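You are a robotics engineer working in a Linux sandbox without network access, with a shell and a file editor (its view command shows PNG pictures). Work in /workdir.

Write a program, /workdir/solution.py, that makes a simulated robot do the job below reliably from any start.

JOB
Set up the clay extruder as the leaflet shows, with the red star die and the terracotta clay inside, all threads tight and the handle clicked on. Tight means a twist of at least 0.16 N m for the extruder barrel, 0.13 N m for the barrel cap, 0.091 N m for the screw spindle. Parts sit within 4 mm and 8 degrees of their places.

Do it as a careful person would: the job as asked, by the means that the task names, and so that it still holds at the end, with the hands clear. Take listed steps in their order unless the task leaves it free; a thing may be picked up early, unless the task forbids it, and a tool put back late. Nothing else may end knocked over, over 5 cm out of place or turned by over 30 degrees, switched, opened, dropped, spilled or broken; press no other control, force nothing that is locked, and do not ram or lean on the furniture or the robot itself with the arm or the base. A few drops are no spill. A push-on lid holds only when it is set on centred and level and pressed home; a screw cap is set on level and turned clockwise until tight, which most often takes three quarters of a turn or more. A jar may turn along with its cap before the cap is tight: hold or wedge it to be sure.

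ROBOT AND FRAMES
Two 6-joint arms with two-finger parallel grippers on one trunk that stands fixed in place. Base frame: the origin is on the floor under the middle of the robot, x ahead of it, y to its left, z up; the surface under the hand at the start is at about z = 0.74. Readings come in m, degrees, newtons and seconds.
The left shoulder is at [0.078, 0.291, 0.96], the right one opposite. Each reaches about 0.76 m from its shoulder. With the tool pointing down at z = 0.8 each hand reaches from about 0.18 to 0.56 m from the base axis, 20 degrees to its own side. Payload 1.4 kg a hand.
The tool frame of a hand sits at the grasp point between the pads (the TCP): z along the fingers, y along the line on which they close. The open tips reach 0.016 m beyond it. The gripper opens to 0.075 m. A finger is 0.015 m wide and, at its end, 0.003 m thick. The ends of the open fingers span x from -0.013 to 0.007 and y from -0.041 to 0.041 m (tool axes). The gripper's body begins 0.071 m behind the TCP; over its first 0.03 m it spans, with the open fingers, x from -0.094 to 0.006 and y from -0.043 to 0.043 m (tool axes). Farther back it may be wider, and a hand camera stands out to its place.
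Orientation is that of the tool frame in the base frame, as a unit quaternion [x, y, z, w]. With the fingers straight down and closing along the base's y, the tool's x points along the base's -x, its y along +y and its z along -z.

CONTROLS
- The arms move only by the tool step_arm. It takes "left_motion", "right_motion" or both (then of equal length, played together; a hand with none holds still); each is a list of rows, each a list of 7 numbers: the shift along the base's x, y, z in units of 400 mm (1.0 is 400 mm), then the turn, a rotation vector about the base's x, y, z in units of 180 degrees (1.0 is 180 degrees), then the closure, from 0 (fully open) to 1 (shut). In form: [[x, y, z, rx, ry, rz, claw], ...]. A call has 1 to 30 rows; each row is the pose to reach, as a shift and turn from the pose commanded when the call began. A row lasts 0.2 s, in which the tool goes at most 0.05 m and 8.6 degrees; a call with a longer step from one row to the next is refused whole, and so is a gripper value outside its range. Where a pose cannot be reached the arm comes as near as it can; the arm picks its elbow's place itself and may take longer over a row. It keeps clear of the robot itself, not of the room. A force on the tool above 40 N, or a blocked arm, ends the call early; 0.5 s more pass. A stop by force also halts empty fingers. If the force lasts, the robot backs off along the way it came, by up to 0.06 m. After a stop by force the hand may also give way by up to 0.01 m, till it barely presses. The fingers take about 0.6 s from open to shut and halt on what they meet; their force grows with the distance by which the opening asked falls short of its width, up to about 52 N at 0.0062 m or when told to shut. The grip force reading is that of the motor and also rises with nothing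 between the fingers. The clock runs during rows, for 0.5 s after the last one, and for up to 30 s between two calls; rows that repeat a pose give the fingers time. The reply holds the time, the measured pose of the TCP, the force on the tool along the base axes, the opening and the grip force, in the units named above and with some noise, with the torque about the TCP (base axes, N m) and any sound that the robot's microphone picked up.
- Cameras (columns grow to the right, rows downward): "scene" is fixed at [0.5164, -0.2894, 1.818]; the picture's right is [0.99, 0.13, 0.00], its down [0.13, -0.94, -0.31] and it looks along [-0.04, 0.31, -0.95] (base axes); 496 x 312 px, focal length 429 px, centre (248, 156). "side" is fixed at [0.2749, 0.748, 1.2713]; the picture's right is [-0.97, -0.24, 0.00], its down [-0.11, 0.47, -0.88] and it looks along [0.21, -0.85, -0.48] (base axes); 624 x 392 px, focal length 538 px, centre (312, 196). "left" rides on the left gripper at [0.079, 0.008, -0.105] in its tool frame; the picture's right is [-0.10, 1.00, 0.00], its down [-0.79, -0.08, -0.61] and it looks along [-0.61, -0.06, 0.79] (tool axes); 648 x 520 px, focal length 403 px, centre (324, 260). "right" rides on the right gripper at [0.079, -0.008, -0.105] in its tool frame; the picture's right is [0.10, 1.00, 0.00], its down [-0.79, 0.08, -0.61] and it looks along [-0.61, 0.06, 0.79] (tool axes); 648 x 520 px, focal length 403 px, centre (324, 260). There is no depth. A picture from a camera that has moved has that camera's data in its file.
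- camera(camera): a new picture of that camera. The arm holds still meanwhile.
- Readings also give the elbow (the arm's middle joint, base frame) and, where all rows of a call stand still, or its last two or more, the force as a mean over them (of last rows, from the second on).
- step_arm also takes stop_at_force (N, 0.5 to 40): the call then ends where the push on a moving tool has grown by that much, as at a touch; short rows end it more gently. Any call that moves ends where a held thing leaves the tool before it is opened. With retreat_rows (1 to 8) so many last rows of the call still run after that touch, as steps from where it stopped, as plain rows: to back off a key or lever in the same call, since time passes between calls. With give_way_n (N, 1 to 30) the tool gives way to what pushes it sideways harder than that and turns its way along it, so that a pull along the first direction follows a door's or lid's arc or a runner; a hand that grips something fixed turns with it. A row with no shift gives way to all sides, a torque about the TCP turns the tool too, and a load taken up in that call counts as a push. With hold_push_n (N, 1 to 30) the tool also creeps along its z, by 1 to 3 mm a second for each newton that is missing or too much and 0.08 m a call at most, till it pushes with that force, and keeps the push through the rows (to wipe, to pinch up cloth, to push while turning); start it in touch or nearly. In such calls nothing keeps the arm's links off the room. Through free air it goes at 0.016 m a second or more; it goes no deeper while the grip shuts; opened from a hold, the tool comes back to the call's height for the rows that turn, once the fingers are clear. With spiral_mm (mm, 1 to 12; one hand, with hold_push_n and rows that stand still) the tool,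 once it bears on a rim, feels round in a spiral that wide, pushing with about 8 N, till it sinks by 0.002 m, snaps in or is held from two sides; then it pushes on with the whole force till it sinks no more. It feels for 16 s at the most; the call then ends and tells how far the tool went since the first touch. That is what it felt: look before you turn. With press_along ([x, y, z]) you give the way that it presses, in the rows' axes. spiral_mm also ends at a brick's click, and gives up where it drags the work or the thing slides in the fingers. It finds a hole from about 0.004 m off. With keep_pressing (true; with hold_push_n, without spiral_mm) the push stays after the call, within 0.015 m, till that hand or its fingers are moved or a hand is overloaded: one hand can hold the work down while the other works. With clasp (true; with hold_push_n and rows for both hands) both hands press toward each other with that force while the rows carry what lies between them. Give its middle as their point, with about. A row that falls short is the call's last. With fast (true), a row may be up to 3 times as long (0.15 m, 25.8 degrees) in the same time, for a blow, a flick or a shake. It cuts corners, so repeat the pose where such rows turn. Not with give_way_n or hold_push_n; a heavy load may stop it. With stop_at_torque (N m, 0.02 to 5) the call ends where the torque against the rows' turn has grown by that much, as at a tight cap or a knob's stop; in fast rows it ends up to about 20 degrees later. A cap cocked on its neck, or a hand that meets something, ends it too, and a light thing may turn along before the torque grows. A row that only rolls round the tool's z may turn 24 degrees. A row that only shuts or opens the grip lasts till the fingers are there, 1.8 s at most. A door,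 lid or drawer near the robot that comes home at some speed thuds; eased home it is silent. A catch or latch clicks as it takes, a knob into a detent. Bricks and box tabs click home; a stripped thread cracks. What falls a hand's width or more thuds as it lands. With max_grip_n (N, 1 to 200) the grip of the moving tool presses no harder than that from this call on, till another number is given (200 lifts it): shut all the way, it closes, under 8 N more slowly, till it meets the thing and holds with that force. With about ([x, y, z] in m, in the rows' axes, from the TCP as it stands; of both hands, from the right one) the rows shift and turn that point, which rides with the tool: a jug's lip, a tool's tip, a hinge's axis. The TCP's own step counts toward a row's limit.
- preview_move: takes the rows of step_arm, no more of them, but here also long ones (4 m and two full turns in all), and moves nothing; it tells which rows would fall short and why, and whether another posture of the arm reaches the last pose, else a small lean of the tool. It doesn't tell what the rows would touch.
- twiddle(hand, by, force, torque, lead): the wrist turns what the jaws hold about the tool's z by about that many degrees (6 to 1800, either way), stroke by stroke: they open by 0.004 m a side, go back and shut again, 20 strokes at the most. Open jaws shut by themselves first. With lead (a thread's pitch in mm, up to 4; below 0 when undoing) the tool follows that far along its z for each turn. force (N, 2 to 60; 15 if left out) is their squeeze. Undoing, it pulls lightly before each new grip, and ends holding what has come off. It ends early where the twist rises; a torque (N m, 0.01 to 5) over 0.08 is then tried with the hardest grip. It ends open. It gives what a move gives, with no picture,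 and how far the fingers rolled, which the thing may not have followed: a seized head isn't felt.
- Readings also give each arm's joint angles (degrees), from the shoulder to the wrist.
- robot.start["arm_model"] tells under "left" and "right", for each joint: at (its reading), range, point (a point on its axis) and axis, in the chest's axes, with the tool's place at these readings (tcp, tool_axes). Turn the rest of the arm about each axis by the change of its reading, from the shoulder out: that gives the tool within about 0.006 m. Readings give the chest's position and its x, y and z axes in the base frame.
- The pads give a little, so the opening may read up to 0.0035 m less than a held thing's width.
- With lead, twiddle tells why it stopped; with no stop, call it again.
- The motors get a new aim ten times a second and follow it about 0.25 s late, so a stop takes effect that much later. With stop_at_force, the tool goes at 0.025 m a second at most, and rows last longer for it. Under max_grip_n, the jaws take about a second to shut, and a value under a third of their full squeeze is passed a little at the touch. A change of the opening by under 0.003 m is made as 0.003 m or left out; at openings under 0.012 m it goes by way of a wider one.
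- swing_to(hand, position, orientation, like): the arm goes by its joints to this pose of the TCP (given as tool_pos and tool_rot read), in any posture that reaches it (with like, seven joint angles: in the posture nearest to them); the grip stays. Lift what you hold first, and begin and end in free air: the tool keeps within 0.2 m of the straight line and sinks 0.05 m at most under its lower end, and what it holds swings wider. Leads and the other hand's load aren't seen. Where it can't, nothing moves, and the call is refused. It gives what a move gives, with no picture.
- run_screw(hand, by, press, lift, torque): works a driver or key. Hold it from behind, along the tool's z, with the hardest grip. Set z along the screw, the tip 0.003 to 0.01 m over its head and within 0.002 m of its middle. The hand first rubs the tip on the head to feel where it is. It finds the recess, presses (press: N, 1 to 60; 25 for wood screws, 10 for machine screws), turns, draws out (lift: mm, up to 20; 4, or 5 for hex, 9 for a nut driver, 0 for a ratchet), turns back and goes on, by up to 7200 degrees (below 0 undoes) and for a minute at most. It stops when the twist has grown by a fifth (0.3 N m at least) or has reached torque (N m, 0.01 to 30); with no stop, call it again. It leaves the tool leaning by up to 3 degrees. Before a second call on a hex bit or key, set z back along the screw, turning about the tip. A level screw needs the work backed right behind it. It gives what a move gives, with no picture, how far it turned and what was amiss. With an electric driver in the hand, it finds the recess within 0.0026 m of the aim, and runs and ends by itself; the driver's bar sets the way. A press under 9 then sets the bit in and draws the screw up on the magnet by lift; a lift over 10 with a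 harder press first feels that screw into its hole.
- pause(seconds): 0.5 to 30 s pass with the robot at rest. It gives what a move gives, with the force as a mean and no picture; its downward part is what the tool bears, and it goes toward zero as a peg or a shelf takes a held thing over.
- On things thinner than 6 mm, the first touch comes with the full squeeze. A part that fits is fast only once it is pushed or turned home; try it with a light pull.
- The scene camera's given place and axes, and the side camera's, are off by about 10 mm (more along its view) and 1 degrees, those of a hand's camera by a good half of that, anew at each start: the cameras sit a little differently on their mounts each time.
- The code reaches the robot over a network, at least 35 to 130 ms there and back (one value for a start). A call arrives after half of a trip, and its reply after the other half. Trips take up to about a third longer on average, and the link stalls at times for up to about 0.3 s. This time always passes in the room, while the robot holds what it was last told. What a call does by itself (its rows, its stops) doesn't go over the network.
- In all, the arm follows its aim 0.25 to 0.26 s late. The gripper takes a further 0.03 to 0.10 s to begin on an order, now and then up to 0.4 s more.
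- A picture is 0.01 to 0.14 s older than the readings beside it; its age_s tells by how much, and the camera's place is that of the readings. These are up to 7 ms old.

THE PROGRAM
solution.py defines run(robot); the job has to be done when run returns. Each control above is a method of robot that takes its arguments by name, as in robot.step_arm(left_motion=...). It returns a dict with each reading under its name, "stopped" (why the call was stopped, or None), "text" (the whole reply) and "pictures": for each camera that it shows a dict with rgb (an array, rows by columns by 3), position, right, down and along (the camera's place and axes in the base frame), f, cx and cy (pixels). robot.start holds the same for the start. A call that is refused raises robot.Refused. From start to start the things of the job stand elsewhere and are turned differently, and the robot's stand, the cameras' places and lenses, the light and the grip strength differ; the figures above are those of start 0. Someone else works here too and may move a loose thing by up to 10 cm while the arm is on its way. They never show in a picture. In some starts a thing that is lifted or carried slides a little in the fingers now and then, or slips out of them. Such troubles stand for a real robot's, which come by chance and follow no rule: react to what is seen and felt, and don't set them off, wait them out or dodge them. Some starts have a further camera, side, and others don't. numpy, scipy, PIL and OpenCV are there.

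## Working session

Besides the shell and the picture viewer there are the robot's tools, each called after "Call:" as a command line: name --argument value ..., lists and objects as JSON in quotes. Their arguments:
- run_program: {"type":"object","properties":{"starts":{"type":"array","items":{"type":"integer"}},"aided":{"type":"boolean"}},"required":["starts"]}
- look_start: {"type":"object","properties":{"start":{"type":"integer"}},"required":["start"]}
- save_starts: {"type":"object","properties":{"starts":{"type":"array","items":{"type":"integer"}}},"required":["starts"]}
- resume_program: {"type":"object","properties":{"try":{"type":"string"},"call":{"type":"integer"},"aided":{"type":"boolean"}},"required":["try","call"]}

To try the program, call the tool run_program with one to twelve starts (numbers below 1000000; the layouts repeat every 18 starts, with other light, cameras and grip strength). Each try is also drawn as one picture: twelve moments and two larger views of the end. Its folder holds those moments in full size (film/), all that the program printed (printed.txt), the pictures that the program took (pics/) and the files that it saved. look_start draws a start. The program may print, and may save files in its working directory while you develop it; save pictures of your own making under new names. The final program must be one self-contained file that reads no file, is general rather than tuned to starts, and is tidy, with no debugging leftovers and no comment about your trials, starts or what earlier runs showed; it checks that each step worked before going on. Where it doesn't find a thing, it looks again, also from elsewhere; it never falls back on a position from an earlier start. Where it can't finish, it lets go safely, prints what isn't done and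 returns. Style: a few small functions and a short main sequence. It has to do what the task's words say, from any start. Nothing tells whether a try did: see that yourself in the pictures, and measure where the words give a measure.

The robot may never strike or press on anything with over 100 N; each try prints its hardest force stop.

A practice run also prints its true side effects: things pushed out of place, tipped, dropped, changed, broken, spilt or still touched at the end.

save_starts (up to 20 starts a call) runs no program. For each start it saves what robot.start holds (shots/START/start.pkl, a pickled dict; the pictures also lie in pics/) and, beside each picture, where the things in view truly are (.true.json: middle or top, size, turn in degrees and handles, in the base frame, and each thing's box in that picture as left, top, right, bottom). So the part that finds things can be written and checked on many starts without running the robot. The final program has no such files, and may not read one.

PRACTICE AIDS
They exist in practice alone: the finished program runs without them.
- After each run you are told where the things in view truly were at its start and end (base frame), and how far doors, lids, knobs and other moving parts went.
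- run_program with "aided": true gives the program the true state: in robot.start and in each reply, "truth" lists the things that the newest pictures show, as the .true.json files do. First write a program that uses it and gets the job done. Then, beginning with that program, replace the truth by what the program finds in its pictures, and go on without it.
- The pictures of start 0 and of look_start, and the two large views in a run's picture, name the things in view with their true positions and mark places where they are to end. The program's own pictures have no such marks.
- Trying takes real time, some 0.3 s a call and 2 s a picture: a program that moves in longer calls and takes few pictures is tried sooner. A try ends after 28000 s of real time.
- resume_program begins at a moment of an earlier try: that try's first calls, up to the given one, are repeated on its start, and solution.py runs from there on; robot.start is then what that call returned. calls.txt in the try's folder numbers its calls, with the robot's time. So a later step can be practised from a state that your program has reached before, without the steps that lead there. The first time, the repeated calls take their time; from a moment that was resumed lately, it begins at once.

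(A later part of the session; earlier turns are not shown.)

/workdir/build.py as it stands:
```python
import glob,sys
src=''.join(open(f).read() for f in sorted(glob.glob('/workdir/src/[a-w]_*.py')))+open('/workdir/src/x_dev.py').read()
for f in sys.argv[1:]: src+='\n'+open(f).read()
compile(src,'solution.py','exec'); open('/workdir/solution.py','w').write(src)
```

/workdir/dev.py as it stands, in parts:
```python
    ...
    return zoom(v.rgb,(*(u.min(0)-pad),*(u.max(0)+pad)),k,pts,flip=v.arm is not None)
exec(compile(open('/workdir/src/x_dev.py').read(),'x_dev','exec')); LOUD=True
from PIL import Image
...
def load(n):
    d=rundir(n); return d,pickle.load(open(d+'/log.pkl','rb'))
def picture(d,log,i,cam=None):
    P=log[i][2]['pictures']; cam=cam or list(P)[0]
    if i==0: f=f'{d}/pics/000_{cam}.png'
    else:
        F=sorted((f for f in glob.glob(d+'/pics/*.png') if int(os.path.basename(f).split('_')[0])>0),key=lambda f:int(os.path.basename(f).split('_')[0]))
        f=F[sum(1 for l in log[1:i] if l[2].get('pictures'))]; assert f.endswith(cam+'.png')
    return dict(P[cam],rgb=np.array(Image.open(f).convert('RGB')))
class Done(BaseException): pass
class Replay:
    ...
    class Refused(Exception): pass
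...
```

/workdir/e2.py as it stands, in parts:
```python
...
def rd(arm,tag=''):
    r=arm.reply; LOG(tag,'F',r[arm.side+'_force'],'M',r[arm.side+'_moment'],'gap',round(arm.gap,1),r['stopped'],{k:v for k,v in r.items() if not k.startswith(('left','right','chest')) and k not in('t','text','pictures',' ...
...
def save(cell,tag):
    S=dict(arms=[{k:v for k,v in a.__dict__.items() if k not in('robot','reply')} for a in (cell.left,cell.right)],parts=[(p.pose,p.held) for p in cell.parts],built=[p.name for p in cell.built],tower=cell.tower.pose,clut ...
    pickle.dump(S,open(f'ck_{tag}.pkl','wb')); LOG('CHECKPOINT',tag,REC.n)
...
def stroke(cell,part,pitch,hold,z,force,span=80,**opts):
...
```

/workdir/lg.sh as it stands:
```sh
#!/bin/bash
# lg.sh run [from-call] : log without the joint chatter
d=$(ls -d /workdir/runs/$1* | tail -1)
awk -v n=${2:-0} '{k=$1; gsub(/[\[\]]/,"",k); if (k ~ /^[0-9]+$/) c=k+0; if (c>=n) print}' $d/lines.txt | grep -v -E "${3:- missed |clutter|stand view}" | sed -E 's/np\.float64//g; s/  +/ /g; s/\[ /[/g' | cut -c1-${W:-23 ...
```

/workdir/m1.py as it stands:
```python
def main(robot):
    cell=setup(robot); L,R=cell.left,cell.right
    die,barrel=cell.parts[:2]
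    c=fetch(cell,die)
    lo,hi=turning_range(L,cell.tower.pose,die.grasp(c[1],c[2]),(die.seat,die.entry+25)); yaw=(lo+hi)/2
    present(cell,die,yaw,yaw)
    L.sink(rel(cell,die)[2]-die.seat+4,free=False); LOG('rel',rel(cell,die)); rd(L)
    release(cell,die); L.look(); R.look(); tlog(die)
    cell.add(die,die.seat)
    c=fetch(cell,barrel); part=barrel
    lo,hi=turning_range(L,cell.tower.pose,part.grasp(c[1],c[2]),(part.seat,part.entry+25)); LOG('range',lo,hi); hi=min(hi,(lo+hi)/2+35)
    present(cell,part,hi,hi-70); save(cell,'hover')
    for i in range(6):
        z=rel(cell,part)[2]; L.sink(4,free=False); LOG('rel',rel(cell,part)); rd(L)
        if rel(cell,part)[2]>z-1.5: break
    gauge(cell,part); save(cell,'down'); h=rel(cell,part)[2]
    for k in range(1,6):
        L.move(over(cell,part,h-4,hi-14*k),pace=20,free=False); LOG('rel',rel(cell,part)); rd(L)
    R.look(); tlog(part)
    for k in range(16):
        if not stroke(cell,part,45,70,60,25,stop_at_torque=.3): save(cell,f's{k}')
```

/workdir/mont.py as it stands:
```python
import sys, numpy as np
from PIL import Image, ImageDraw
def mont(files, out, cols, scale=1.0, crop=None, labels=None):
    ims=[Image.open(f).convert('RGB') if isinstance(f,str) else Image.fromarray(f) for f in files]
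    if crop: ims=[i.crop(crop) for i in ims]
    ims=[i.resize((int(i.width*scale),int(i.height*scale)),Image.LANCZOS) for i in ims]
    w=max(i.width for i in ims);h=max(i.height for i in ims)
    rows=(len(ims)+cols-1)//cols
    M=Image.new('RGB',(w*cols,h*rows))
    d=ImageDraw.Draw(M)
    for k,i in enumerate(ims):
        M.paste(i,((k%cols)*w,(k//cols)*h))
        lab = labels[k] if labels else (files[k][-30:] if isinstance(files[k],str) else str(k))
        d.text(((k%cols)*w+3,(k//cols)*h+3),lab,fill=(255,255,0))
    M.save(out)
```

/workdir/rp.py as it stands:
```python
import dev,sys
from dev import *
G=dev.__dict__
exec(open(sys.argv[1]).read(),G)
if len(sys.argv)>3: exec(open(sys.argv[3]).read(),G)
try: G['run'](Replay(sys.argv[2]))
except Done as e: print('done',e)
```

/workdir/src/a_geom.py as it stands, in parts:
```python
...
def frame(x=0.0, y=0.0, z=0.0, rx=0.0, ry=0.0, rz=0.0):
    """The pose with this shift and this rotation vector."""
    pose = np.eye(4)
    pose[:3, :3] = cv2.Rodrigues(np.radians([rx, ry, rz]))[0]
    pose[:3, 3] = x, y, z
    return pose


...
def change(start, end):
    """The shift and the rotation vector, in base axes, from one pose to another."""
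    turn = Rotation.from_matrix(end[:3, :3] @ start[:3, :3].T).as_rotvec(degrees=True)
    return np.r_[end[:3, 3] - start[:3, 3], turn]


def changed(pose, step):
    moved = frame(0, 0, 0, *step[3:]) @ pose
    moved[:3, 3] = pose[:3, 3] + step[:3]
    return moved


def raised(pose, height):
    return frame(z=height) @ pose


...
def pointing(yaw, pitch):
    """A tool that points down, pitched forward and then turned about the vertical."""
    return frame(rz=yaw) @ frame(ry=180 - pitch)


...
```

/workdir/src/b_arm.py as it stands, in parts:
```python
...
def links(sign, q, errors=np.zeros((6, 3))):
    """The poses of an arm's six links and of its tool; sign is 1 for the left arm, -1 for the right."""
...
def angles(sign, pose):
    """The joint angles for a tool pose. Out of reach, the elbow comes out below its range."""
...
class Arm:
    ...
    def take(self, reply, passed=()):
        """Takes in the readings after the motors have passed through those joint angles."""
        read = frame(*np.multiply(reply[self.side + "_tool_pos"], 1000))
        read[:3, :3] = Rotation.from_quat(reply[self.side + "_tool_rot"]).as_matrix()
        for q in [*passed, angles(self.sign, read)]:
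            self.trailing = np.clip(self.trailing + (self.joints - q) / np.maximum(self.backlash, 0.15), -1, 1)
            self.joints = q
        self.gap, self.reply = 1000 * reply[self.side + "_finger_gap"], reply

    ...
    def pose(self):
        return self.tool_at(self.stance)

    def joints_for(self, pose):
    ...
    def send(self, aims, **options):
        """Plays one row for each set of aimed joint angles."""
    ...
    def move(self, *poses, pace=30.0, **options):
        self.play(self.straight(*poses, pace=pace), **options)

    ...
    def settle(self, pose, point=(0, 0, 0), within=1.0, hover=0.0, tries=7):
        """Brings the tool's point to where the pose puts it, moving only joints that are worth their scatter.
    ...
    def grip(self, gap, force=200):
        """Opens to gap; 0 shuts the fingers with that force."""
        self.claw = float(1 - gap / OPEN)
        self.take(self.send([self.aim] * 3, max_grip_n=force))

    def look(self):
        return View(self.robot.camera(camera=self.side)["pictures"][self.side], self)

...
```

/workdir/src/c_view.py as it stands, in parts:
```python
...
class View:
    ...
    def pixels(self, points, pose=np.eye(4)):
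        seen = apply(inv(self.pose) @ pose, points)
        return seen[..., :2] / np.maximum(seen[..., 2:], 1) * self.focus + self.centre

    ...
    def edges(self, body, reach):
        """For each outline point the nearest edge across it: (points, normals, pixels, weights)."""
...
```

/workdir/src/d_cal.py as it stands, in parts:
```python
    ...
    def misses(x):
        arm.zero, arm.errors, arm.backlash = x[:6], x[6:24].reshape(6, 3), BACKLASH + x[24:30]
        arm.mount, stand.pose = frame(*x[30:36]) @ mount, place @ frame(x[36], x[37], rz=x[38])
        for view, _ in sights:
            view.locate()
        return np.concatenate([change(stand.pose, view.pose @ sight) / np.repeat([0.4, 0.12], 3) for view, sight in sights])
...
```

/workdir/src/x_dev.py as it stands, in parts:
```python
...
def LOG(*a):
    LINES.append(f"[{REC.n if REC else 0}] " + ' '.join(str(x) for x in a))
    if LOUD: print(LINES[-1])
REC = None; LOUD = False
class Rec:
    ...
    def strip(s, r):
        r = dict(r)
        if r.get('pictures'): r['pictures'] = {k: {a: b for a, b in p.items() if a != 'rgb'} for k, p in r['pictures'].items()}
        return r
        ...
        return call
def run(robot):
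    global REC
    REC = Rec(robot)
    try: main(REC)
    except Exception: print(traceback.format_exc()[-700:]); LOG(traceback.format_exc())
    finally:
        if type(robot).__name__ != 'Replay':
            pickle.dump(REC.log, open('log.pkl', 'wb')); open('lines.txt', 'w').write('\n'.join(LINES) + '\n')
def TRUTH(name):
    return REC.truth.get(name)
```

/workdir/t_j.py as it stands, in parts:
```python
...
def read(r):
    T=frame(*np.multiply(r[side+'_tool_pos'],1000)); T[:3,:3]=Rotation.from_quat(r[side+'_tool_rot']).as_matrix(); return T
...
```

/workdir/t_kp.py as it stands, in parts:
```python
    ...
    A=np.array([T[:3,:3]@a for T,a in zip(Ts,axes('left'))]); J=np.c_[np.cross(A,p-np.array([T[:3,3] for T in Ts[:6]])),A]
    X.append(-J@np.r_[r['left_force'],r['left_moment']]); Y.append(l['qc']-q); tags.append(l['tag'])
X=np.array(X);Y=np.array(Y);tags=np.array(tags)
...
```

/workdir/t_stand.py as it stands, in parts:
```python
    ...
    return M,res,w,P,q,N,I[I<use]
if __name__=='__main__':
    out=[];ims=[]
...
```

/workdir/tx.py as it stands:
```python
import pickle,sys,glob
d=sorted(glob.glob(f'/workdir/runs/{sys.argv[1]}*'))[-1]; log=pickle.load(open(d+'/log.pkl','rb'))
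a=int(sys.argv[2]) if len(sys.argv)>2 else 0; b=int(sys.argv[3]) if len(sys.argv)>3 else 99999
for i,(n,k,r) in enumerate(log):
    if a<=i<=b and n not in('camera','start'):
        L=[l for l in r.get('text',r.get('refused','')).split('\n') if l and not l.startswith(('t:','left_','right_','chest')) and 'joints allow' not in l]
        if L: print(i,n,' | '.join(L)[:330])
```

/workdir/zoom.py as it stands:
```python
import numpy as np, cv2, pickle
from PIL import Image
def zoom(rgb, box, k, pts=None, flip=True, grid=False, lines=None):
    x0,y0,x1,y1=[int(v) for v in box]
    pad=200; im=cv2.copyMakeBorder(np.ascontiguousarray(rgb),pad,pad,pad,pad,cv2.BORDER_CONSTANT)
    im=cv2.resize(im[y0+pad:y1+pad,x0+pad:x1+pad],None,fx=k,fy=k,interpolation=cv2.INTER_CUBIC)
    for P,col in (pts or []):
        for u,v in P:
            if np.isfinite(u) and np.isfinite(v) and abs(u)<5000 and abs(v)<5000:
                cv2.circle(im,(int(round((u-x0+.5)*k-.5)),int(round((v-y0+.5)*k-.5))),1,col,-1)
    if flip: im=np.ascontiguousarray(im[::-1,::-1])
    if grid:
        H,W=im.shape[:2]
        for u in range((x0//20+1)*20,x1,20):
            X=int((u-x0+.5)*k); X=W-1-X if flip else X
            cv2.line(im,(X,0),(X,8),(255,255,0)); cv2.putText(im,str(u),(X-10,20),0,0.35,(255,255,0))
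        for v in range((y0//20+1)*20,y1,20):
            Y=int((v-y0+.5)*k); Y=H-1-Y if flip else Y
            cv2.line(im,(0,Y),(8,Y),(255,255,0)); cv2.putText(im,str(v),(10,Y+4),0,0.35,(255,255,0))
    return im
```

```bash
cd /workdir; ./lg.sh 015 55 ' missed |settle|gripped|CHECK' | sed 's/ model .*//' ; python3 tx.py 015 | cut -c1-200 | head -8
```

```text
[56] TRUTH die [459. 300. 808.] -101.0 0
[56] choices 16
[56] pick barrel left 1.0 60 56 0
[59] pregrasp fit [(0.9666666666666667)] [-4.56 -0.11 -1.89 0. -0. -0.2 ]
[60] miss [-0.82 -0.37 -1.4 0.13 0.31 -0.29]
[61] miss [0.83 -1.49 -1.27 -0.22 -0.29 0.04]
[63] miss [-0.61 -0.19 -0.36 0.35 0.23 -0.11]
[64] gap 29.4 36.2 [0.24 -0.8 -0.36 0.3 0.02 -0.01]
[64] held vs nominal [0.56 -0.56 0.3 -0.11 -0.27 -0.09]
[66] held fit [(0.8622448979591837)] [-0.8 -0.53 -1.6 -0.02 1.09 -0.14] gap 29.4
[66] TRUTH barrel [287. 314. 804.] -152.0 94
[66] range -55 55
[67] watch [120. 74. 30. 450.]
[70] gauge [0.85 0.97 0.85 0.85] held change [2.34 -1.39 2.9 -0.04 -1.44 -0.2 ] hand [1.24 -1.08 -3.36 -0.08 -0.02 -0.01] part rel [-0.08 0.43 81.54] tilt [-0.31 -0.73]
[70] TRUTH barrel [460. 299. 871.] -143.0 1
[71] rel [-1.1 0.7 72. 0.6 -0.1 35. ]
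[73] gauge [0.55 0.98 0.69 0.86] held change [2.57 -0.07 2.26 -0.07 -3.68 0.48] hand [1.32 -1.59 -2.87 0.04 0.38 -0.22] part rel [-0.52 1.05 68.67] tilt [-2.21 -2.59]
[73] TRUTH barrel [460. 300. 862.] -143.0 1
[80] rel [1. -1.2 69.1 -2. -0.5 33.7]
[81] rel [-1.3 -0.3 62.7 -1.2 -0.7 33.8]
[81] F [-2.6, 0.5, 2.2] M [-0.04, 0.05, -0.02] gap 29.4 None {}
[82] rel [-0.8 0. 59.3 -1. -0.8 33.7]
[82] F [-3.0, 1.3, 2.3] M [-0.07, 0.03, -0.02] gap 29.4 None {}
[83] rel [-1.7 -0.8 56.5 -0.7 -0.7 33.7]
[83] F [-7.3, -0.1, 4.3] M [-0.27, -0.1, -0.07] gap 29.2 None {}
[84] rel [-1.9 -1.6 56.5 -0.6 -0.7 33.6]
[84] F [-5.5, 0.3, 6.7] M [-0.27, 0.03, -0.07] gap 29.2 None {}
[86] gauge [0.58 0.89 0.75 0.82] held change [0.57 0.6 2.83 0.22 0.17 0.05] hand [1.24 -0.97 -2.2 0.05 0.15 -0.05] part rel [-0.52 0. 54.48] tilt [-0.54 -0.55]
[86] TRUTH barrel [460. 300. 850.] -144.0 0
[87] rel [0.1 0.2 56. -0.8 -0.3 21.4]
[87] F [-0.8, -4.5, 2.2] M [-0.05, -0.13, 0.17] gap 29.2 None {}
[88] rel [-0.9 -0.4 56. -0.3 -0.1 6.7]
[88] F [-1.6, -3.3, 2.3] M [0.03, -0.08, 0.14] gap 29.2 None {}
[89] rel [-1.9 -0.7 53.8 -0.4 -0.2 -7.2]
[89] F [-13.2, -2.7, 8.3] M [0.08, 0.17, 0.17] gap 29.2 None {}
[90] rel [-1.8 -0.9 54.4 -0.5 -0. -21.9]
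[90] F [-10.8, -3.1, 5.3] M [0.26, -0.01, 0.14] gap 29.2 None {}
[91] rel [-1.3 -1.4 54.1 -0.8 0.3 -35.7]
[91] F [-10.5, -2.9, 4.5] M [0.34, -0.02, 0.15] gap 29.2 None {}
[92] TRUTH barrel [460. 300. 850.] 147.0 0
[96] stroke 40.0 -40.0 end yaw -39.5 [-0.71 -0.17 -1.82]
[96] end F [-5.4, -4.7, 0.5] M [0.03, 0.12, 0.13] gap 28.7 None {}
[97] TRUTH barrel [460. 300. 850.] 66.0 0
[101] stroke 40.0 -40.0 end yaw -39.7 [-0.39 -0.2 -0.39]
[101] end F [-5.2, -3.8, 0.9] M [0.09, 0.1, 0.19] gap 29.4 None {}
[102] TRUTH barrel [460. 300. 849.] -13.0 0
[106] stroke 40.0 -40.0 end yaw -39.8 [-0.79 0.48 -1.4 ]
[106] end F [-6.7, -3.9, 0.2] M [0.14, 0.03, 0.19] gap 29.2 None {}
[107] TRUTH barrel [460. 300. 849.] -92.0 0
[111] stroke 40.0 -40.0 end yaw -39.6 [-0.08 -0.3 -1.3 ]
[111] end F [-5.5, -4.4, 0.2] M [0.08, 0.1, 0.18] gap 28.9 None {}
[112] TRUTH barrel [460. 300. 848.] -172.0 0
[116] stroke 40.0 -40.0 end yaw -39.5 [0.13 -0.59 -0.75]
[116] end F [-4.8, -2.9, -0.1] M [0.0, 0.06, 0.15] gap 29.6 None {}
[117] TRUTH barrel [460. 300. 848.] 108.0 0
[121] stroke 40.0 -40.0 end yaw -39.6 [1.26 -1.49 -0.14]
[121] end F [-6.5, -3.1, 0.4] M [0.01, 0.07, 0.12] gap 28.7 None {}
[122] TRUTH barrel [460. 300. 847.] 34.0 0
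[126] stroke 40.0 -40.0 end yaw -39.7 [-1.02 0.52 -1.48]
[126] end F [-6.6, -4.3, 0.7] M [0.09, 0.0, 0.16] gap 29.4 None {}
[127] TRUTH barrel [460. 300. 847.] -46.0 0
[131] stroke 40.0 -40.0 end yaw -39.5 [-0.2 -0.27 -1.31]
[131] end F [-5.9, -4.2, -1.0] M [0.12, 0.05, 0.16] gap 29.4 None {}
[132] TRUTH barrel [460. 300. 847.] -124.0 0
[136] stroke 40.0 -40.0 end yaw -39.9 [-0.29 -0.3 -0.19]
[136] end F [-7.1, -4.2, 1.7] M [0.15, 0.07, 0.17] gap 28.7 None {}
[137] TRUTH barrel [460. 300. 846.] 156.0 0
[141] stroke 40.0 -40.0 end yaw -39.9 [0.4 -0.55 -2.08]
[141] end F [-5.2, -3.9, -0.3] M [0.12, 0.07, 0.21] gap 29.4 None {}
[142] TRUTH barrel [460. 300. 846.] 76.0 0
[146] stroke 40.0 -40.0 end yaw -39.8 [0.12 -0.39 -0.91]
[146] end F [-6.1, -5.0, -0.1] M [0.1, 0.06, 0.19] gap 29.2 None {}
[147] TRUTH barrel [460. 300. 845.] -3.0 0
[151] stroke 40.0 -40.0 end yaw -39.5 [-0.58 0.29 -0.8 ]
[151] end F [-6.0, -4.0, 0.6] M [0.06, 0.1, 0.14] gap 28.7 None {}
[152] TRUTH barrel [460. 300. 845.] -83.0 0
[156] stroke 40.0 -40.0 end yaw -39.3 [1.45 -1.47 -0.03]
[156] end F [-6.0, -5.3, 1.1] M [0.11, 0.0, 0.39] gap 28.7 None {}
[157] TRUTH barrel [460. 300. 845.] -143.0 0
[161] stroke 40.0 -40.0 end yaw -40.9 [7.3 -6.78 -0.09]
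[161] end F [-2.6, -6.8, -0.1] M [-0.09, 0.0, 0.16] gap 28.6 None {}
[162] TRUTH barrel [460. 300. 845.] -145.0 0
[166] stroke 40.0 -40.0 end yaw -41.3 [6.62 -9.23 0.86]
[166] end F [-2.4, -7.3, -0.7] M [0.02, -0.09, 0.21] gap 28.1 None {}
[167] TRUTH barrel [458. 298. 845.] -147.0 0
[171] stroke 40.0 -40.0 end yaw -40.6 [1.97 -5.2 -0.98]
[171] end F [-5.5, -5.9, -0.2] M [0.16, -0.08, 0.21] gap 28.7 None {}
[172] TRUTH barrel [458. 298. 844.] -147.0 0
```

```bash
cd /workdir; python3 - <<'E'
s=open('src/x_dev.py').read()
s=s.replace('''def run(robot):
    global REC
''','''RESUME = None
class Hybrid:
    """replays an earlier try's replies up to a call, then goes on live"""
    def __init__(s, robot, name, until):
        import glob
        s.r, s.until, s.i, s.Refused = robot, until, 0, robot.Refused
        s.d = sorted(glob.glob(f'/workdir/runs/{name}*'))[-1]; s.log = pickle.load(open(s.d + '/log.pkl', 'rb')); s.start = s.get(0)
    def get(s, i):
        r = dict(s.log[i][2])
        if 'refused' in r: raise s.Refused(r['refused'])
        if r.get('pictures'): r['pictures'] = {c: dict(p, rgb=cv2.imdecode(p['png'], 1)) if 'png' in p else old_picture(s.d, s.log, i, c) for c, p in r['pictures'].items()}
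        return r
    def __getattr__(s, name):
        def call(**k):
            s.i += 1
            if s.i > s.until: return getattr(s.r, name)(**k)
            assert s.log[s.i][0] == name, f'diverged at {s.i}'
            return s.get(s.i)
        return call
def old_picture(d, log, i, cam):
    import glob, os
    num = lambda f: int(os.path.basename(f).split('_')[0])
    f = f'{d}/pics/000_{cam}.png' if i == 0 else sorted((f for f in glob.glob(d + '/pics/*.png') if num(f) > 0), key=num)[sum(1 for l in log[1:i] if l[2].get('pictures'))]
    return dict(log[i][2]['pictures'][cam], rgb=cv2.imread(f)[..., ::-1].copy())
def run(robot):
    global REC
    if RESUME and type(robot).__name__ != 'Replay': robot = Hybrid(robot, *RESUME)
''')
s=s.replace("{k: {a: b for a, b in p.items() if a != 'rgb'} for k, p in r['pictures'].items()}","{k: dict({a: b for a, b in p.items() if a != 'rgb'}, **({'png': p['png'] if 'png' in p else cv2.imencode('.png', p['rgb'])[1]} if RESUME else {})) for k, p in r['pictures'].items()}")
open('src/x_dev.py','w').write(s)
s=open('dev.py').read()
s=s.replace("    if i==0: f=","    if 'png' in P[cam]: return dict(P[cam],rgb=cv2.imdecode(P[cam]['png'],1))\n    if i==0: f=")
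open('dev.py','w').write(s)
s=open('m1.py').read()
s=s.replace("""    for k in range(16):
        if not stroke(cell,part,45,70,60,25,stop_at_torque=.3): save(cell,f's{k}')
""","""    for k in range(12): stroke(cell,part,45,70,60,25,stop_at_torque=.3)
    LOG('LIVE'); save(cell,'near')
    for force,tq in ((25,.05),(25,.05),(25,.1),(25,.15),(25,.2),(45,.1),(45,.2)):
        LOG('TEST',force,tq); stroke(cell,part,45,70,60,force,stop_at_torque=tq)
        t=TRUTH('extruder stand'); LOG(t['centre'],t['yaw'])
RESUME=('015',152)
""")
open('m2.py','w').write(s)
E
python3 build.py e2.py m2.py; df -h /workdir | tail -1; du -sh runs
```

```text
/dev/vda        252G  2.3G   79G   3% /
407M	runs
```

Call:
resume_program --try "015_start8" --call 152 --aided true

```text
start 8: the program ran to its end; ended at 503 s after 43 calls; force stops 0; side effects: ex barrel is still touched; picture: runs/016_start8/film.png
truly, at the start (base frame, m): star die middle [0.629, 0.277, 0.746], turned -128.0 degrees; terracotta clay roll middle [0.346, 0.474, 0.765], turned 73.0 degrees; brass piston middle [0.476, 0.454, 0.751], turned -164.0 degrees; extruder barrel middle [0.286, 0.316, 0.759], turned -114.0 degrees; barrel cap middle [0.448, 0.073, 0.751], turned 119.0 degrees; screw spindle middle [0.588, 0.167, 0.753], turned -178.0 degrees; tee handle middle [0.615, 0.101, 0.752], turned 150.0 degrees; stamper channel middle [0.43, -0.291, 0.762], turned -86.0 degrees; stamper cradle middle [0.445, -0.5, 0.755], turned -90.0 degrees; letter a block middle [0.505, -0.32, 0.754], turned 86.0 degrees; letter e block middle [0.505, -0.26, 0.754], turned -90.0 degrees; square die middle [0.425, 0.48, 0.746], turned -70.0 degrees; extruder stand middle [0.462, 0.3, 0.773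], turned -90.0 degrees; strap die middle [0.425, 0.54, 0.746], turned -70.0 degrees; spindle block middle [0.5, 0.175, 0.755], turned -90.0 degrees
truly, at the end (base frame, m): star die middle [0.446, 0.295, 0.808], turned -116.0 degrees; terracotta clay roll middle [0.346, 0.474, 0.765], turned 73.0 degrees; brass piston middle [0.476, 0.454, 0.751], turned -164.0 degrees; extruder barrel middle [0.446, 0.296, 0.845], turned -159.0 degrees; barrel cap middle [0.448, 0.073, 0.751], turned 119.0 degrees; screw spindle middle [0.588, 0.167, 0.753], turned -178.0 degrees; tee handle middle [0.615, 0.101, 0.752], turned 150.0 degrees; extruder stand middle [0.449, 0.295, 0.773], turned -105.0 degrees; spindle block middle [0.5, 0.175, 0.755], turned -90.0 degrees; square die middle [0.425, 0.48, 0.746], turned -70.0 degrees; strap die middle [0.425, 0.54, 0.746], turned -70.0 degrees; extruder leaflet middle [0.791, 0.292, 0.873], turned -85.0 degrees; letter e block middle [0.505, -0.26, 0.754], turned -90.0 degrees; stamper channel middle [0.43, -0.291, 0.762], turned -86.0 degrees
```

```bash
cd /workdir; ./lg.sh 016 152 ' missed |settle|CHECK' | sed 's/ model .*//' ; python3 tx.py 016 152 | cut -c1-300 | head -8
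```

```text
[152] TRUTH barrel [460. 300. 845.] -83.0 0
[152] LIVE
[152] TEST 25 0.05
[155] gripped F [-2.0, 1.1, -1.0] M [-0.02, -0.05, -0.04] gap 29.4 None {}
[156] stroke 40.0 -40.0 end yaw 35.6 [-0.45 -5.07 0.59]
[156] end F [-4.3, 2.3, -0.2] M [0.21, 0.08, -0.16] gap 29.6 stopped in row 3 (left hand): the torque grew by the amount asked; the commanded pose is now the measured one {'stopped in row 3 (left hand)': 'the torque grew by the am
[157] TRUTH barrel [460. 300. 845.] -89.0 0
[157] [0.463, 0.3, 0.773] -90.0
[157] TEST 25 0.05
[163] gripped F [-4.7, 1.0, -0.2] M [0.07, -0.09, -0.06] gap 29.1 None {}
[164] stroke 40.0 -40.0 end yaw 15.8 [-0.93 -4.56 3.46]
[164] end F [-2.8, 1.4, 0.3] M [0.05, 0.0, -0.18] gap 29.1 stopped in row 8 (left hand): the torque grew by the amount asked; the commanded pose is now the measured one {'stopped in row 8 (left hand)': 'the torque grew by the amou
[165] TRUTH barrel [460. 300. 845.] -114.0 0
[165] [0.463, 0.3, 0.773] -90.0
[165] TEST 25 0.1
[168] gripped F [-0.9, 0.5, 0.0] M [-0.08, -0.13, -0.03] gap 29.2 None {}
[169] stroke 40.0 -40.0 end yaw -38.0 [0.24 -0.72 -0.03]
[169] end F [-6.3, -4.3, -0.2] M [-0.05, -0.05, 0.23] gap 28.7 None {}
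[170] TRUTH barrel [460. 300. 844.] -144.0 0
[170] [0.463, 0.3, 0.773] -90.0
[170] TEST 25 0.15
[176] gripped F [-3.0, 0.6, -0.5] M [-0.04, -0.19, -0.02] gap 29.2 None {}
[177] stroke 40.0 -40.0 end yaw -38.2 [-0.14 -1.09 2.02]
[177] end F [-5.2, -4.6, 0.0] M [-0.2, 0.06, 0.28] gap 28.9 None {}
[178] TRUTH barrel [460. 300. 844.] -144.0 0
[178] [0.463, 0.3, 0.773] -90.0
[178] TEST 25 0.2
[182] gripped F [-1.3, 0.5, -0.2] M [0.06, 0.02, 0.01] gap 29.2 None {}
[183] stroke 40.0 -40.0 end yaw -37.7 [-4.11 1.47 1.42]
[183] end F [-6.7, -2.8, 0.1] M [-0.22, 0.09, 0.24] gap 28.9 None {}
[184] TRUTH barrel [460. 300. 844.] -144.0 0
[184] [0.463, 0.3, 0.773] -90.0
[184] TEST 45 0.1
[187] gripped F [-3.4, 1.8, -0.2] M [-0.02, -0.01, 0.04] gap 29.1 None {}
[188] stroke 40.0 -40.0 end yaw 37.1 [-1.15 -5.82 0.84]
[188] end F [-5.5, 2.7, -0.2] M [0.22, -0.25, -0.45] gap 29.2 stopped in row 4 (left hand): the torque grew by the amount asked; the commanded pose is now the measured one {'stopped in row 4 (left hand)': 'the torque grew by the a
[189] TRUTH barrel [460. 300. 845.] -143.0 0
[189] [0.463, 0.3, 0.773] -90.0
[189] TEST 45 0.2
[193] gripped F [-2.4, 1.2, 0.0] M [-0.03, -0.03, 0.05] gap 29.1 None {}
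[194] stroke 40.0 -40.0 end yaw -40.4 [-2.4 -13.84 -0.36]
[194] end F [-3.6, -7.8, 0.9] M [0.04, -0.02, 0.33] gap 27.7 None {}
[195] TRUTH barrel [446. 296. 845.] -159.0 0
[195] [0.449, 0.295, 0.773] -105.0
156 step_arm stopped in row 3 (left hand): the torque grew by the amount asked; the commanded pose is now the measured one
164 step_arm stopped in row 8 (left hand): the torque grew by the amount asked; the commanded pose is now the measured one
188 step_arm stopped in row 4 (left hand): the torque grew by the amount asked; the commanded pose is now the measured one
```

```bash
cd /workdir; cat > t_k2.py <<'E'
from dev import *
def series(rn,side='left'):
    d,log=load(rn); sg=1
    def read(r):
        T=frame(*np.multiply(r[side+'_tool_pos'],1000)); T[:3,:3]=Rotation.from_quat(r[side+'_tool_rot']).as_matrix(); return T
    cmd=read(log[0][2]); out={}
    for i,(n,k,r) in enumerate(log):
        if side+'_motion' in k and 'refused' not in r:
            cmd=changed(cmd,np.array(k[side+'_motion'][-1][:6])*[400,400,400,180,180,180])
            if r['stopped']: cmd=read(r)
        if side+'_tool_pos' in r:
            q=angles(sg,read(r)); T=links(1,q)[-1]
            J=np.transpose([change(T,links(1,q+.01*e)[-1])*100 for e in np.eye(6)])  # mm/deg, deg/deg
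            J[:3]*=57.296/1000
            tau=J.T@np.r_[r[side+'_force'],r[side+'_moment']]
            out[i]=(angles(sg,cmd)-q,tau,q,r)
    return out
if __name__=='__main__':
  for rn in ('010_start8','010_start1'):
    S=series(rn); tr=np.array([v[0] for v in S.values()]); ta=np.array([v[1] for v in S.values()])
    for j in range(6):
        p=np.polyfit(tr[:,j],ta[:,j],1); print(rn,j+1,'Nm/deg',p.round(3),'Nm/rad',round(p[0]*57.3,1),'res',np.std(ta[:,j]-np.polyval(p,tr[:,j])).round(3))
  S=series('016')
  for i in (141,146,151,155,156,164,168,169,177,183,187,188,193,194): print(i,'trail',S[i][0],'tau',S[i][1],S[i][3]['left_moment'],S[i][3]['left_gripper_force'])
E
python3 t_k2.py
```

```text
010_start8 1 Nm/deg [-0.75 -0.04] Nm/rad -42.9 res 0.243
010_start8 2 Nm/deg [0.49 0.41] Nm/rad 28.1 res 0.726
010_start8 3 Nm/deg [-2.16 -0.02] Nm/rad -123.5 res 1.037
010_start8 4 Nm/deg [-1.05  0.06] Nm/rad -60.3 res 1.608
010_start8 5 Nm/deg [0.1  0.01] Nm/rad 5.8 res 0.099
010_start8 6 Nm/deg [-0.15 -0.01] Nm/rad -8.5 res 0.037
010_start1 1 Nm/deg [-0.93  0.06] Nm/rad -53.1 res 0.231
010_start1 2 Nm/deg [0.64 0.24] Nm/rad 36.5 res 0.818
010_start1 3 Nm/deg [-2.37 -0.48] Nm/rad -136.0 res 1.389
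010_start1 4 Nm/deg [-1.23  0.15] Nm/rad -70.3 res 1.51
010_start1 5 Nm/deg [ 0.16 -0.03] Nm/rad 9.4 res 0.118
010_start1 6 Nm/deg [-0.16  0.01] Nm/rad -9.3 res 0.042
141 trail [-0.79  0.89 -0.99  1.23 -1.24 -1.2 ] tau [ 1.31  0.64  2.12  1.29 -0.42  0.39] [0.12, 0.07, 0.21] 21.4
146 trail [-0.62  1.12 -1.13  1.37 -0.92 -1.3 ] tau [ 1.76  0.64  2.42  1.48 -0.65  0.44] [0.1, 0.06, 0.19] 21.6
151 trail [-0.45  1.28 -1.26  1.29 -0.84 -1.55] tau [ 1.41  0.4   2.15  1.4  -0.58  0.41] [0.06, 0.1, 0.14] 21.5
155 trail [-0.02 -0.09 -0.31 -0.44  0.26  0.15] tau [-0.39  0.49  1.    0.5   0.11 -0.09] [-0.02, -0.05, -0.04] 21.9
156 trail [0. 0. 0. 0. 0. 0.] tau [-0.73  0.56  1.75  1.08  0.46 -0.46] [0.21, 0.08, -0.16] 21.7
164 trail [0. 0. 0. 0. 0. 0.] tau [-0.37  0.11  0.88  0.53  0.16 -0.25] [0.05, 0.0, -0.18] 20.6
168 trail [-0.04 -1.23  1.78 -3.49 -1.13 -3.49] tau [-0.16 -0.06  0.19  0.06  0.02  0.04] [-0.08, -0.13, -0.03] 22.5
169 trail [-0.83  1.73 -2.33  3.6  -2.71 -4.76] tau [ 1.45  0.59  2.39  1.4  -0.66  0.48] [-0.05, -0.05, 0.23] 21.7
177 trail [-0.72  1.8  -2.35  3.66 -2.9  -5.41] tau [ 1.52  0.56  2.11  1.3  -0.77  0.63] [-0.2, 0.06, 0.28] 21.6
183 trail [-0.43  2.39 -2.41  2.7  -3.36 -5.68] tau [ 0.81  0.65  2.5   1.56 -0.54  0.61] [-0.22, 0.09, 0.24] 21.9
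187 trail [-0.04 -0.9   1.42 -3.37 -1.3  -3.17] tau [-0.73  0.36  1.29  0.78  0.31 -0.11] [-0.02, -0.01, 0.04] 43.9
188 trail [0. 0. 0. 0. 0. 0.] tau [-0.59  0.33  1.85  1.03  0.42 -0.58] [0.22, -0.25, -0.45] 44.7
193 trail [-0.13 -1.14  0.99 -2.36 -1.89 -3.21] tau [-0.51  0.18  0.84  0.5   0.22 -0.04] [-0.03, -0.03, 0.05] 44.1
194 trail [-1.66  1.5  -2.75  4.22 -1.08 -6.11] tau [ 2.78  0.03  1.34  0.84 -1.11  0.54] [0.04, -0.02, 0.33] 36.2
```

```bash
cd /workdir; python3 - <<'E'
s=open('m2.py').read()
a=s.index("    for force,tq in")
s=s[:a]+'''    stroke(cell,part,45,70,60,25)
    LOG('TESTS')
    for force,press in ((200,8),(200,0)):
        z=57; g=frame(z=12)@pointing(0,35)@frame(z=-8)
        at=lambda yaw,dz=0: raised(cell.tower.pose,z+dz)@frame(rz=yaw)@g
        L.grip(70); L.move(at(-20),at(0),at(15)); L.settle(at(15),(0,0,8),1)
        L.grip(0,force); rd(L,'gripped')
        q0=L.aim.copy(); base=L.joints_for(at(15))
        for yaw in np.arange(15,-14,-3):
            L.take(L.send([q0+L.joints_for(at(yaw,-press))-base]*2))
            R.look(); t=TRUTH('extruder stand'); r=L.reply
            LOG(yaw,'hand',round(math.degrees(math.atan2(-L.pose[0,1],L.pose[1,1])),1),change(at(yaw),L.pose)[:3].round(1),'F',r['left_force'],'M',r['left_moment'],r['left_gripper_force'],'stand',t['centre'][:2],t['yaw'],'barrel',TRUTH('extruder barrel')['yaw'])
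    L.grip(70)
RESUME=('015',152)
'''
open('m2.py','w').write(s)
E
python3 build.py e2.py m2.py
```

```text
(no output)
```

Call:
resume_program --try "015_start8" --call 152 --aided true

```text
start 8: the program ran to its end; ended at 455 s after 37 calls; force stops 0; side effects: ex barrel is still touched; picture: runs/017_start8/film.png
truly, at the start (base frame, m): star die middle [0.629, 0.277, 0.746], turned -128.0 degrees; terracotta clay roll middle [0.346, 0.474, 0.765], turned 73.0 degrees; brass piston middle [0.476, 0.454, 0.751], turned -164.0 degrees; extruder barrel middle [0.286, 0.316, 0.759], turned -114.0 degrees; barrel cap middle [0.448, 0.073, 0.751], turned 119.0 degrees; screw spindle middle [0.588, 0.167, 0.753], turned -178.0 degrees; tee handle middle [0.615, 0.101, 0.752], turned 150.0 degrees; stamper channel middle [0.43, -0.291, 0.762], turned -86.0 degrees; stamper cradle middle [0.445, -0.5, 0.755], turned -90.0 degrees; letter a block middle [0.505, -0.32, 0.754], turned 86.0 degrees; letter e block middle [0.505, -0.26, 0.754], turned -90.0 degrees; square die middle [0.425, 0.48, 0.746], turned -70.0 degrees; extruder stand middle [0.462, 0.3, 0.773], turned -90.0 degrees; strap die middle [0.425, 0.54, 0.746], turned -70.0 degrees; spindle block middle [0.5, 0.175, 0.755], turned -90.0 degrees
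truly, at the end (base frame, m): terracotta clay roll middle [0.346, 0.474, 0.765], turned 73.0 degrees; brass piston middle [0.476, 0.454, 0.751], turned -164.0 degrees; extruder barrel middle [0.461, 0.298, 0.844], turned -144.0 degrees; barrel cap middle [0.448, 0.073, 0.751], turned 119.0 degrees; screw spindle middle [0.588, 0.167, 0.753], turned -178.0 degrees; tee handle middle [0.615, 0.101, 0.752], turned 150.0 degrees; extruder stand middle [0.464, 0.298, 0.773], turned -91.0 degrees; spindle block middle [0.5, 0.175, 0.755], turned -90.0 degrees; square die middle [0.425, 0.48, 0.746], turned -70.0 degrees; strap die middle [0.425, 0.54, 0.746], turned -70.0 degrees; extruder leaflet middle [0.791, 0.292, 0.873], turned -85.0 degrees; letter e block middle [0.505, -0.26, 0.754], turned -90.0 degrees; stamper channel middle [0.43, -0.291, 0.762], turned -86.0 degrees
", line 265, in follow
    reply = self.send(aims[i:i + 30], **options)
  File "solution.py", line 244, in send
    reply = self.robot.step_arm(**{self.side + "_motion": rows}, **options)
  File "solution.py", line 764, in call
    try: r = getattr(s.r, name)(**k)
             ~~~~~~~~~~~~~~~~~~^^^^^
  File "solution.py", line 784, in call
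    if s.i > s.until: return getattr(s.r, name)(**k)
                             ~~~~~~~~~~~~~~~~~~^^^^^
           ~~~~~~~~~~~~^^
Refused: row 4 steps farther than a row can; nothing moved
```

```bash
cd /workdir; ./lg.sh 017 153 ' missed |settle|CHECK|^ ' | sed 's/ model .*//' ; python3 tx.py 017 152 | cut -c1-300 | head -8
```

```text
[155] gripped F [-3.1, 1.0, -0.7] M [-0.05, -0.14, -0.07] gap 29.4 None {}
[156] stroke 40.0 -40.0 end yaw -39.0 [1.24 -1.35 -0.15]
[156] end F [-5.6, -5.1, -0.2] M [0.09, 0.03, 0.45] gap 28.7 None {}
[157] TRUTH barrel [460. 300. 845.] -143.0 0
[157] TESTS
[167] gripped F [-4.6, 2.0, 5.4] M [-0.37, -0.01, -0.05] gap 41.3 None {}
[169] 15 hand 15.1 [8.6 -1.4 9. ] F [-4.2, 2.1, 10.6] M [-0.4, 0.16, -0.04] 56.3 stand [0.464, 0.298] -90.0 barrel -140.0
[171] 12 hand 14.4 [8.6 -1.8 9. ] F [-3.7, 0.8, 11.4] M [-0.27, 0.21, 0.4] 56.0 stand [0.464, 0.298] -90.0 barrel -140.0
[173] 9 hand 11.2 [8.6 -1.9 8.9] F [-1.9, -0.2, 13.5] M [-0.27, 0.25, 0.41] 56.1 stand [0.464, 0.298] -90.0 barrel -143.0
[175] 6 hand 9.3 [8.7 -2.1 9. ] F [-1.0, -1.0, 13.3] M [-0.2, 0.32, 0.66] 55.8 stand [0.464, 0.298] -90.0 barrel -145.0
[177] 3 hand 7.0 [9.6 -1.5 8.9] F [-2.8, -2.1, 12.5] M [-0.03, -0.24, 0.75] 55.1 stand [0.464, 0.298] -90.0 barrel -145.0
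[179] 0 hand 1.4 [12.6 -2. 10.4] F [-4.0, -0.6, 10.8] M [0.05, -0.52, 0.37] 45.8 stand [0.464, 0.298] -90.0 barrel -145.0
[181] -3 hand -1.1 [13.7 -2.3 11. ] F [-4.1, -1.7, 8.6] M [0.1, -0.56, 0.54] 54.7 stand [0.464, 0.298] -91.0 barrel -145.0
[183] -6 hand -3.1 [14.1 -2.3 11.3] F [-5.3, -2.1, 7.3] M [0.21, -0.6, 0.79] 52.7 stand [0.464, 0.298] -91.0 barrel -145.0
[185] -9 hand -9.2 [20.6 -5.6 15.7] F [-7.4, -1.4, 8.5] M [0.08, -0.68, 0.28] 56.0 stand [0.464, 0.298] -91.0 barrel -142.0
[187] -12 hand -11.1 [20.1 -5.8 15.6] F [-5.8, -1.7, 9.3] M [0.04, -0.02, 0.51] 55.8 stand [0.464, 0.298] -91.0 barrel -144.0
[189] Traceback (most recent call last):
Refused: row 4 steps farther than a row can; nothing moved

189 step_arm row 4 steps farther than a row can; nothing moved
```

```bash
cd /workdir; cat > /tmp/p.py <<'E'
LOUD=False; IMS=[]; LABS=[]
ot=track
def track(pairs,*a,**k):
    r=ot(pairs,*a,**k)
    if REC.n in WANT:
        vs={}
        for v,b in pairs: vs.setdefault(id(v),(v,[]))[1].append(b)
        for v,bs in vs.values():
            u=v.pixels(np.vstack([s.corners for s in bs[0].solids]),bs[0].pose); c=(u.min(0)+u.max(0))/2; h=max(np.ptp(u,axis=0).max()/2+12,45)
            pts=[]
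            for b in bs:
                e=v.edges(b,1); p=v.pixels(e[0],b.pose); ok=(abs(v.misses(b,e))<1)&(e[3]>.2); pts+=[(p[ok],(255,255,0)),(p[~ok],(255,0,0))]
            IMS.append(zoom(v.rgb,(*(c-h),*(c+h)),190/h,pts,flip=v.arm is not None)); LABS.append(f'{REC.n} {np.round(r,2)}')
    if REC.n>=max(WANT): mont(IMS,'/workdir/v/a.png',4,labels=LABS); raise Done('shown')
    return r
WANT=[int(x) for x in os.environ['WANT'].split(',')]
RESUME=None
E
cp /tmp/p.py show.py; cat e2.py m1.py > /tmp/e.py; WANT=59,66,70,73,86 python3 rp.py /tmp/e.py 015 show.py
```

```text
done shown
```

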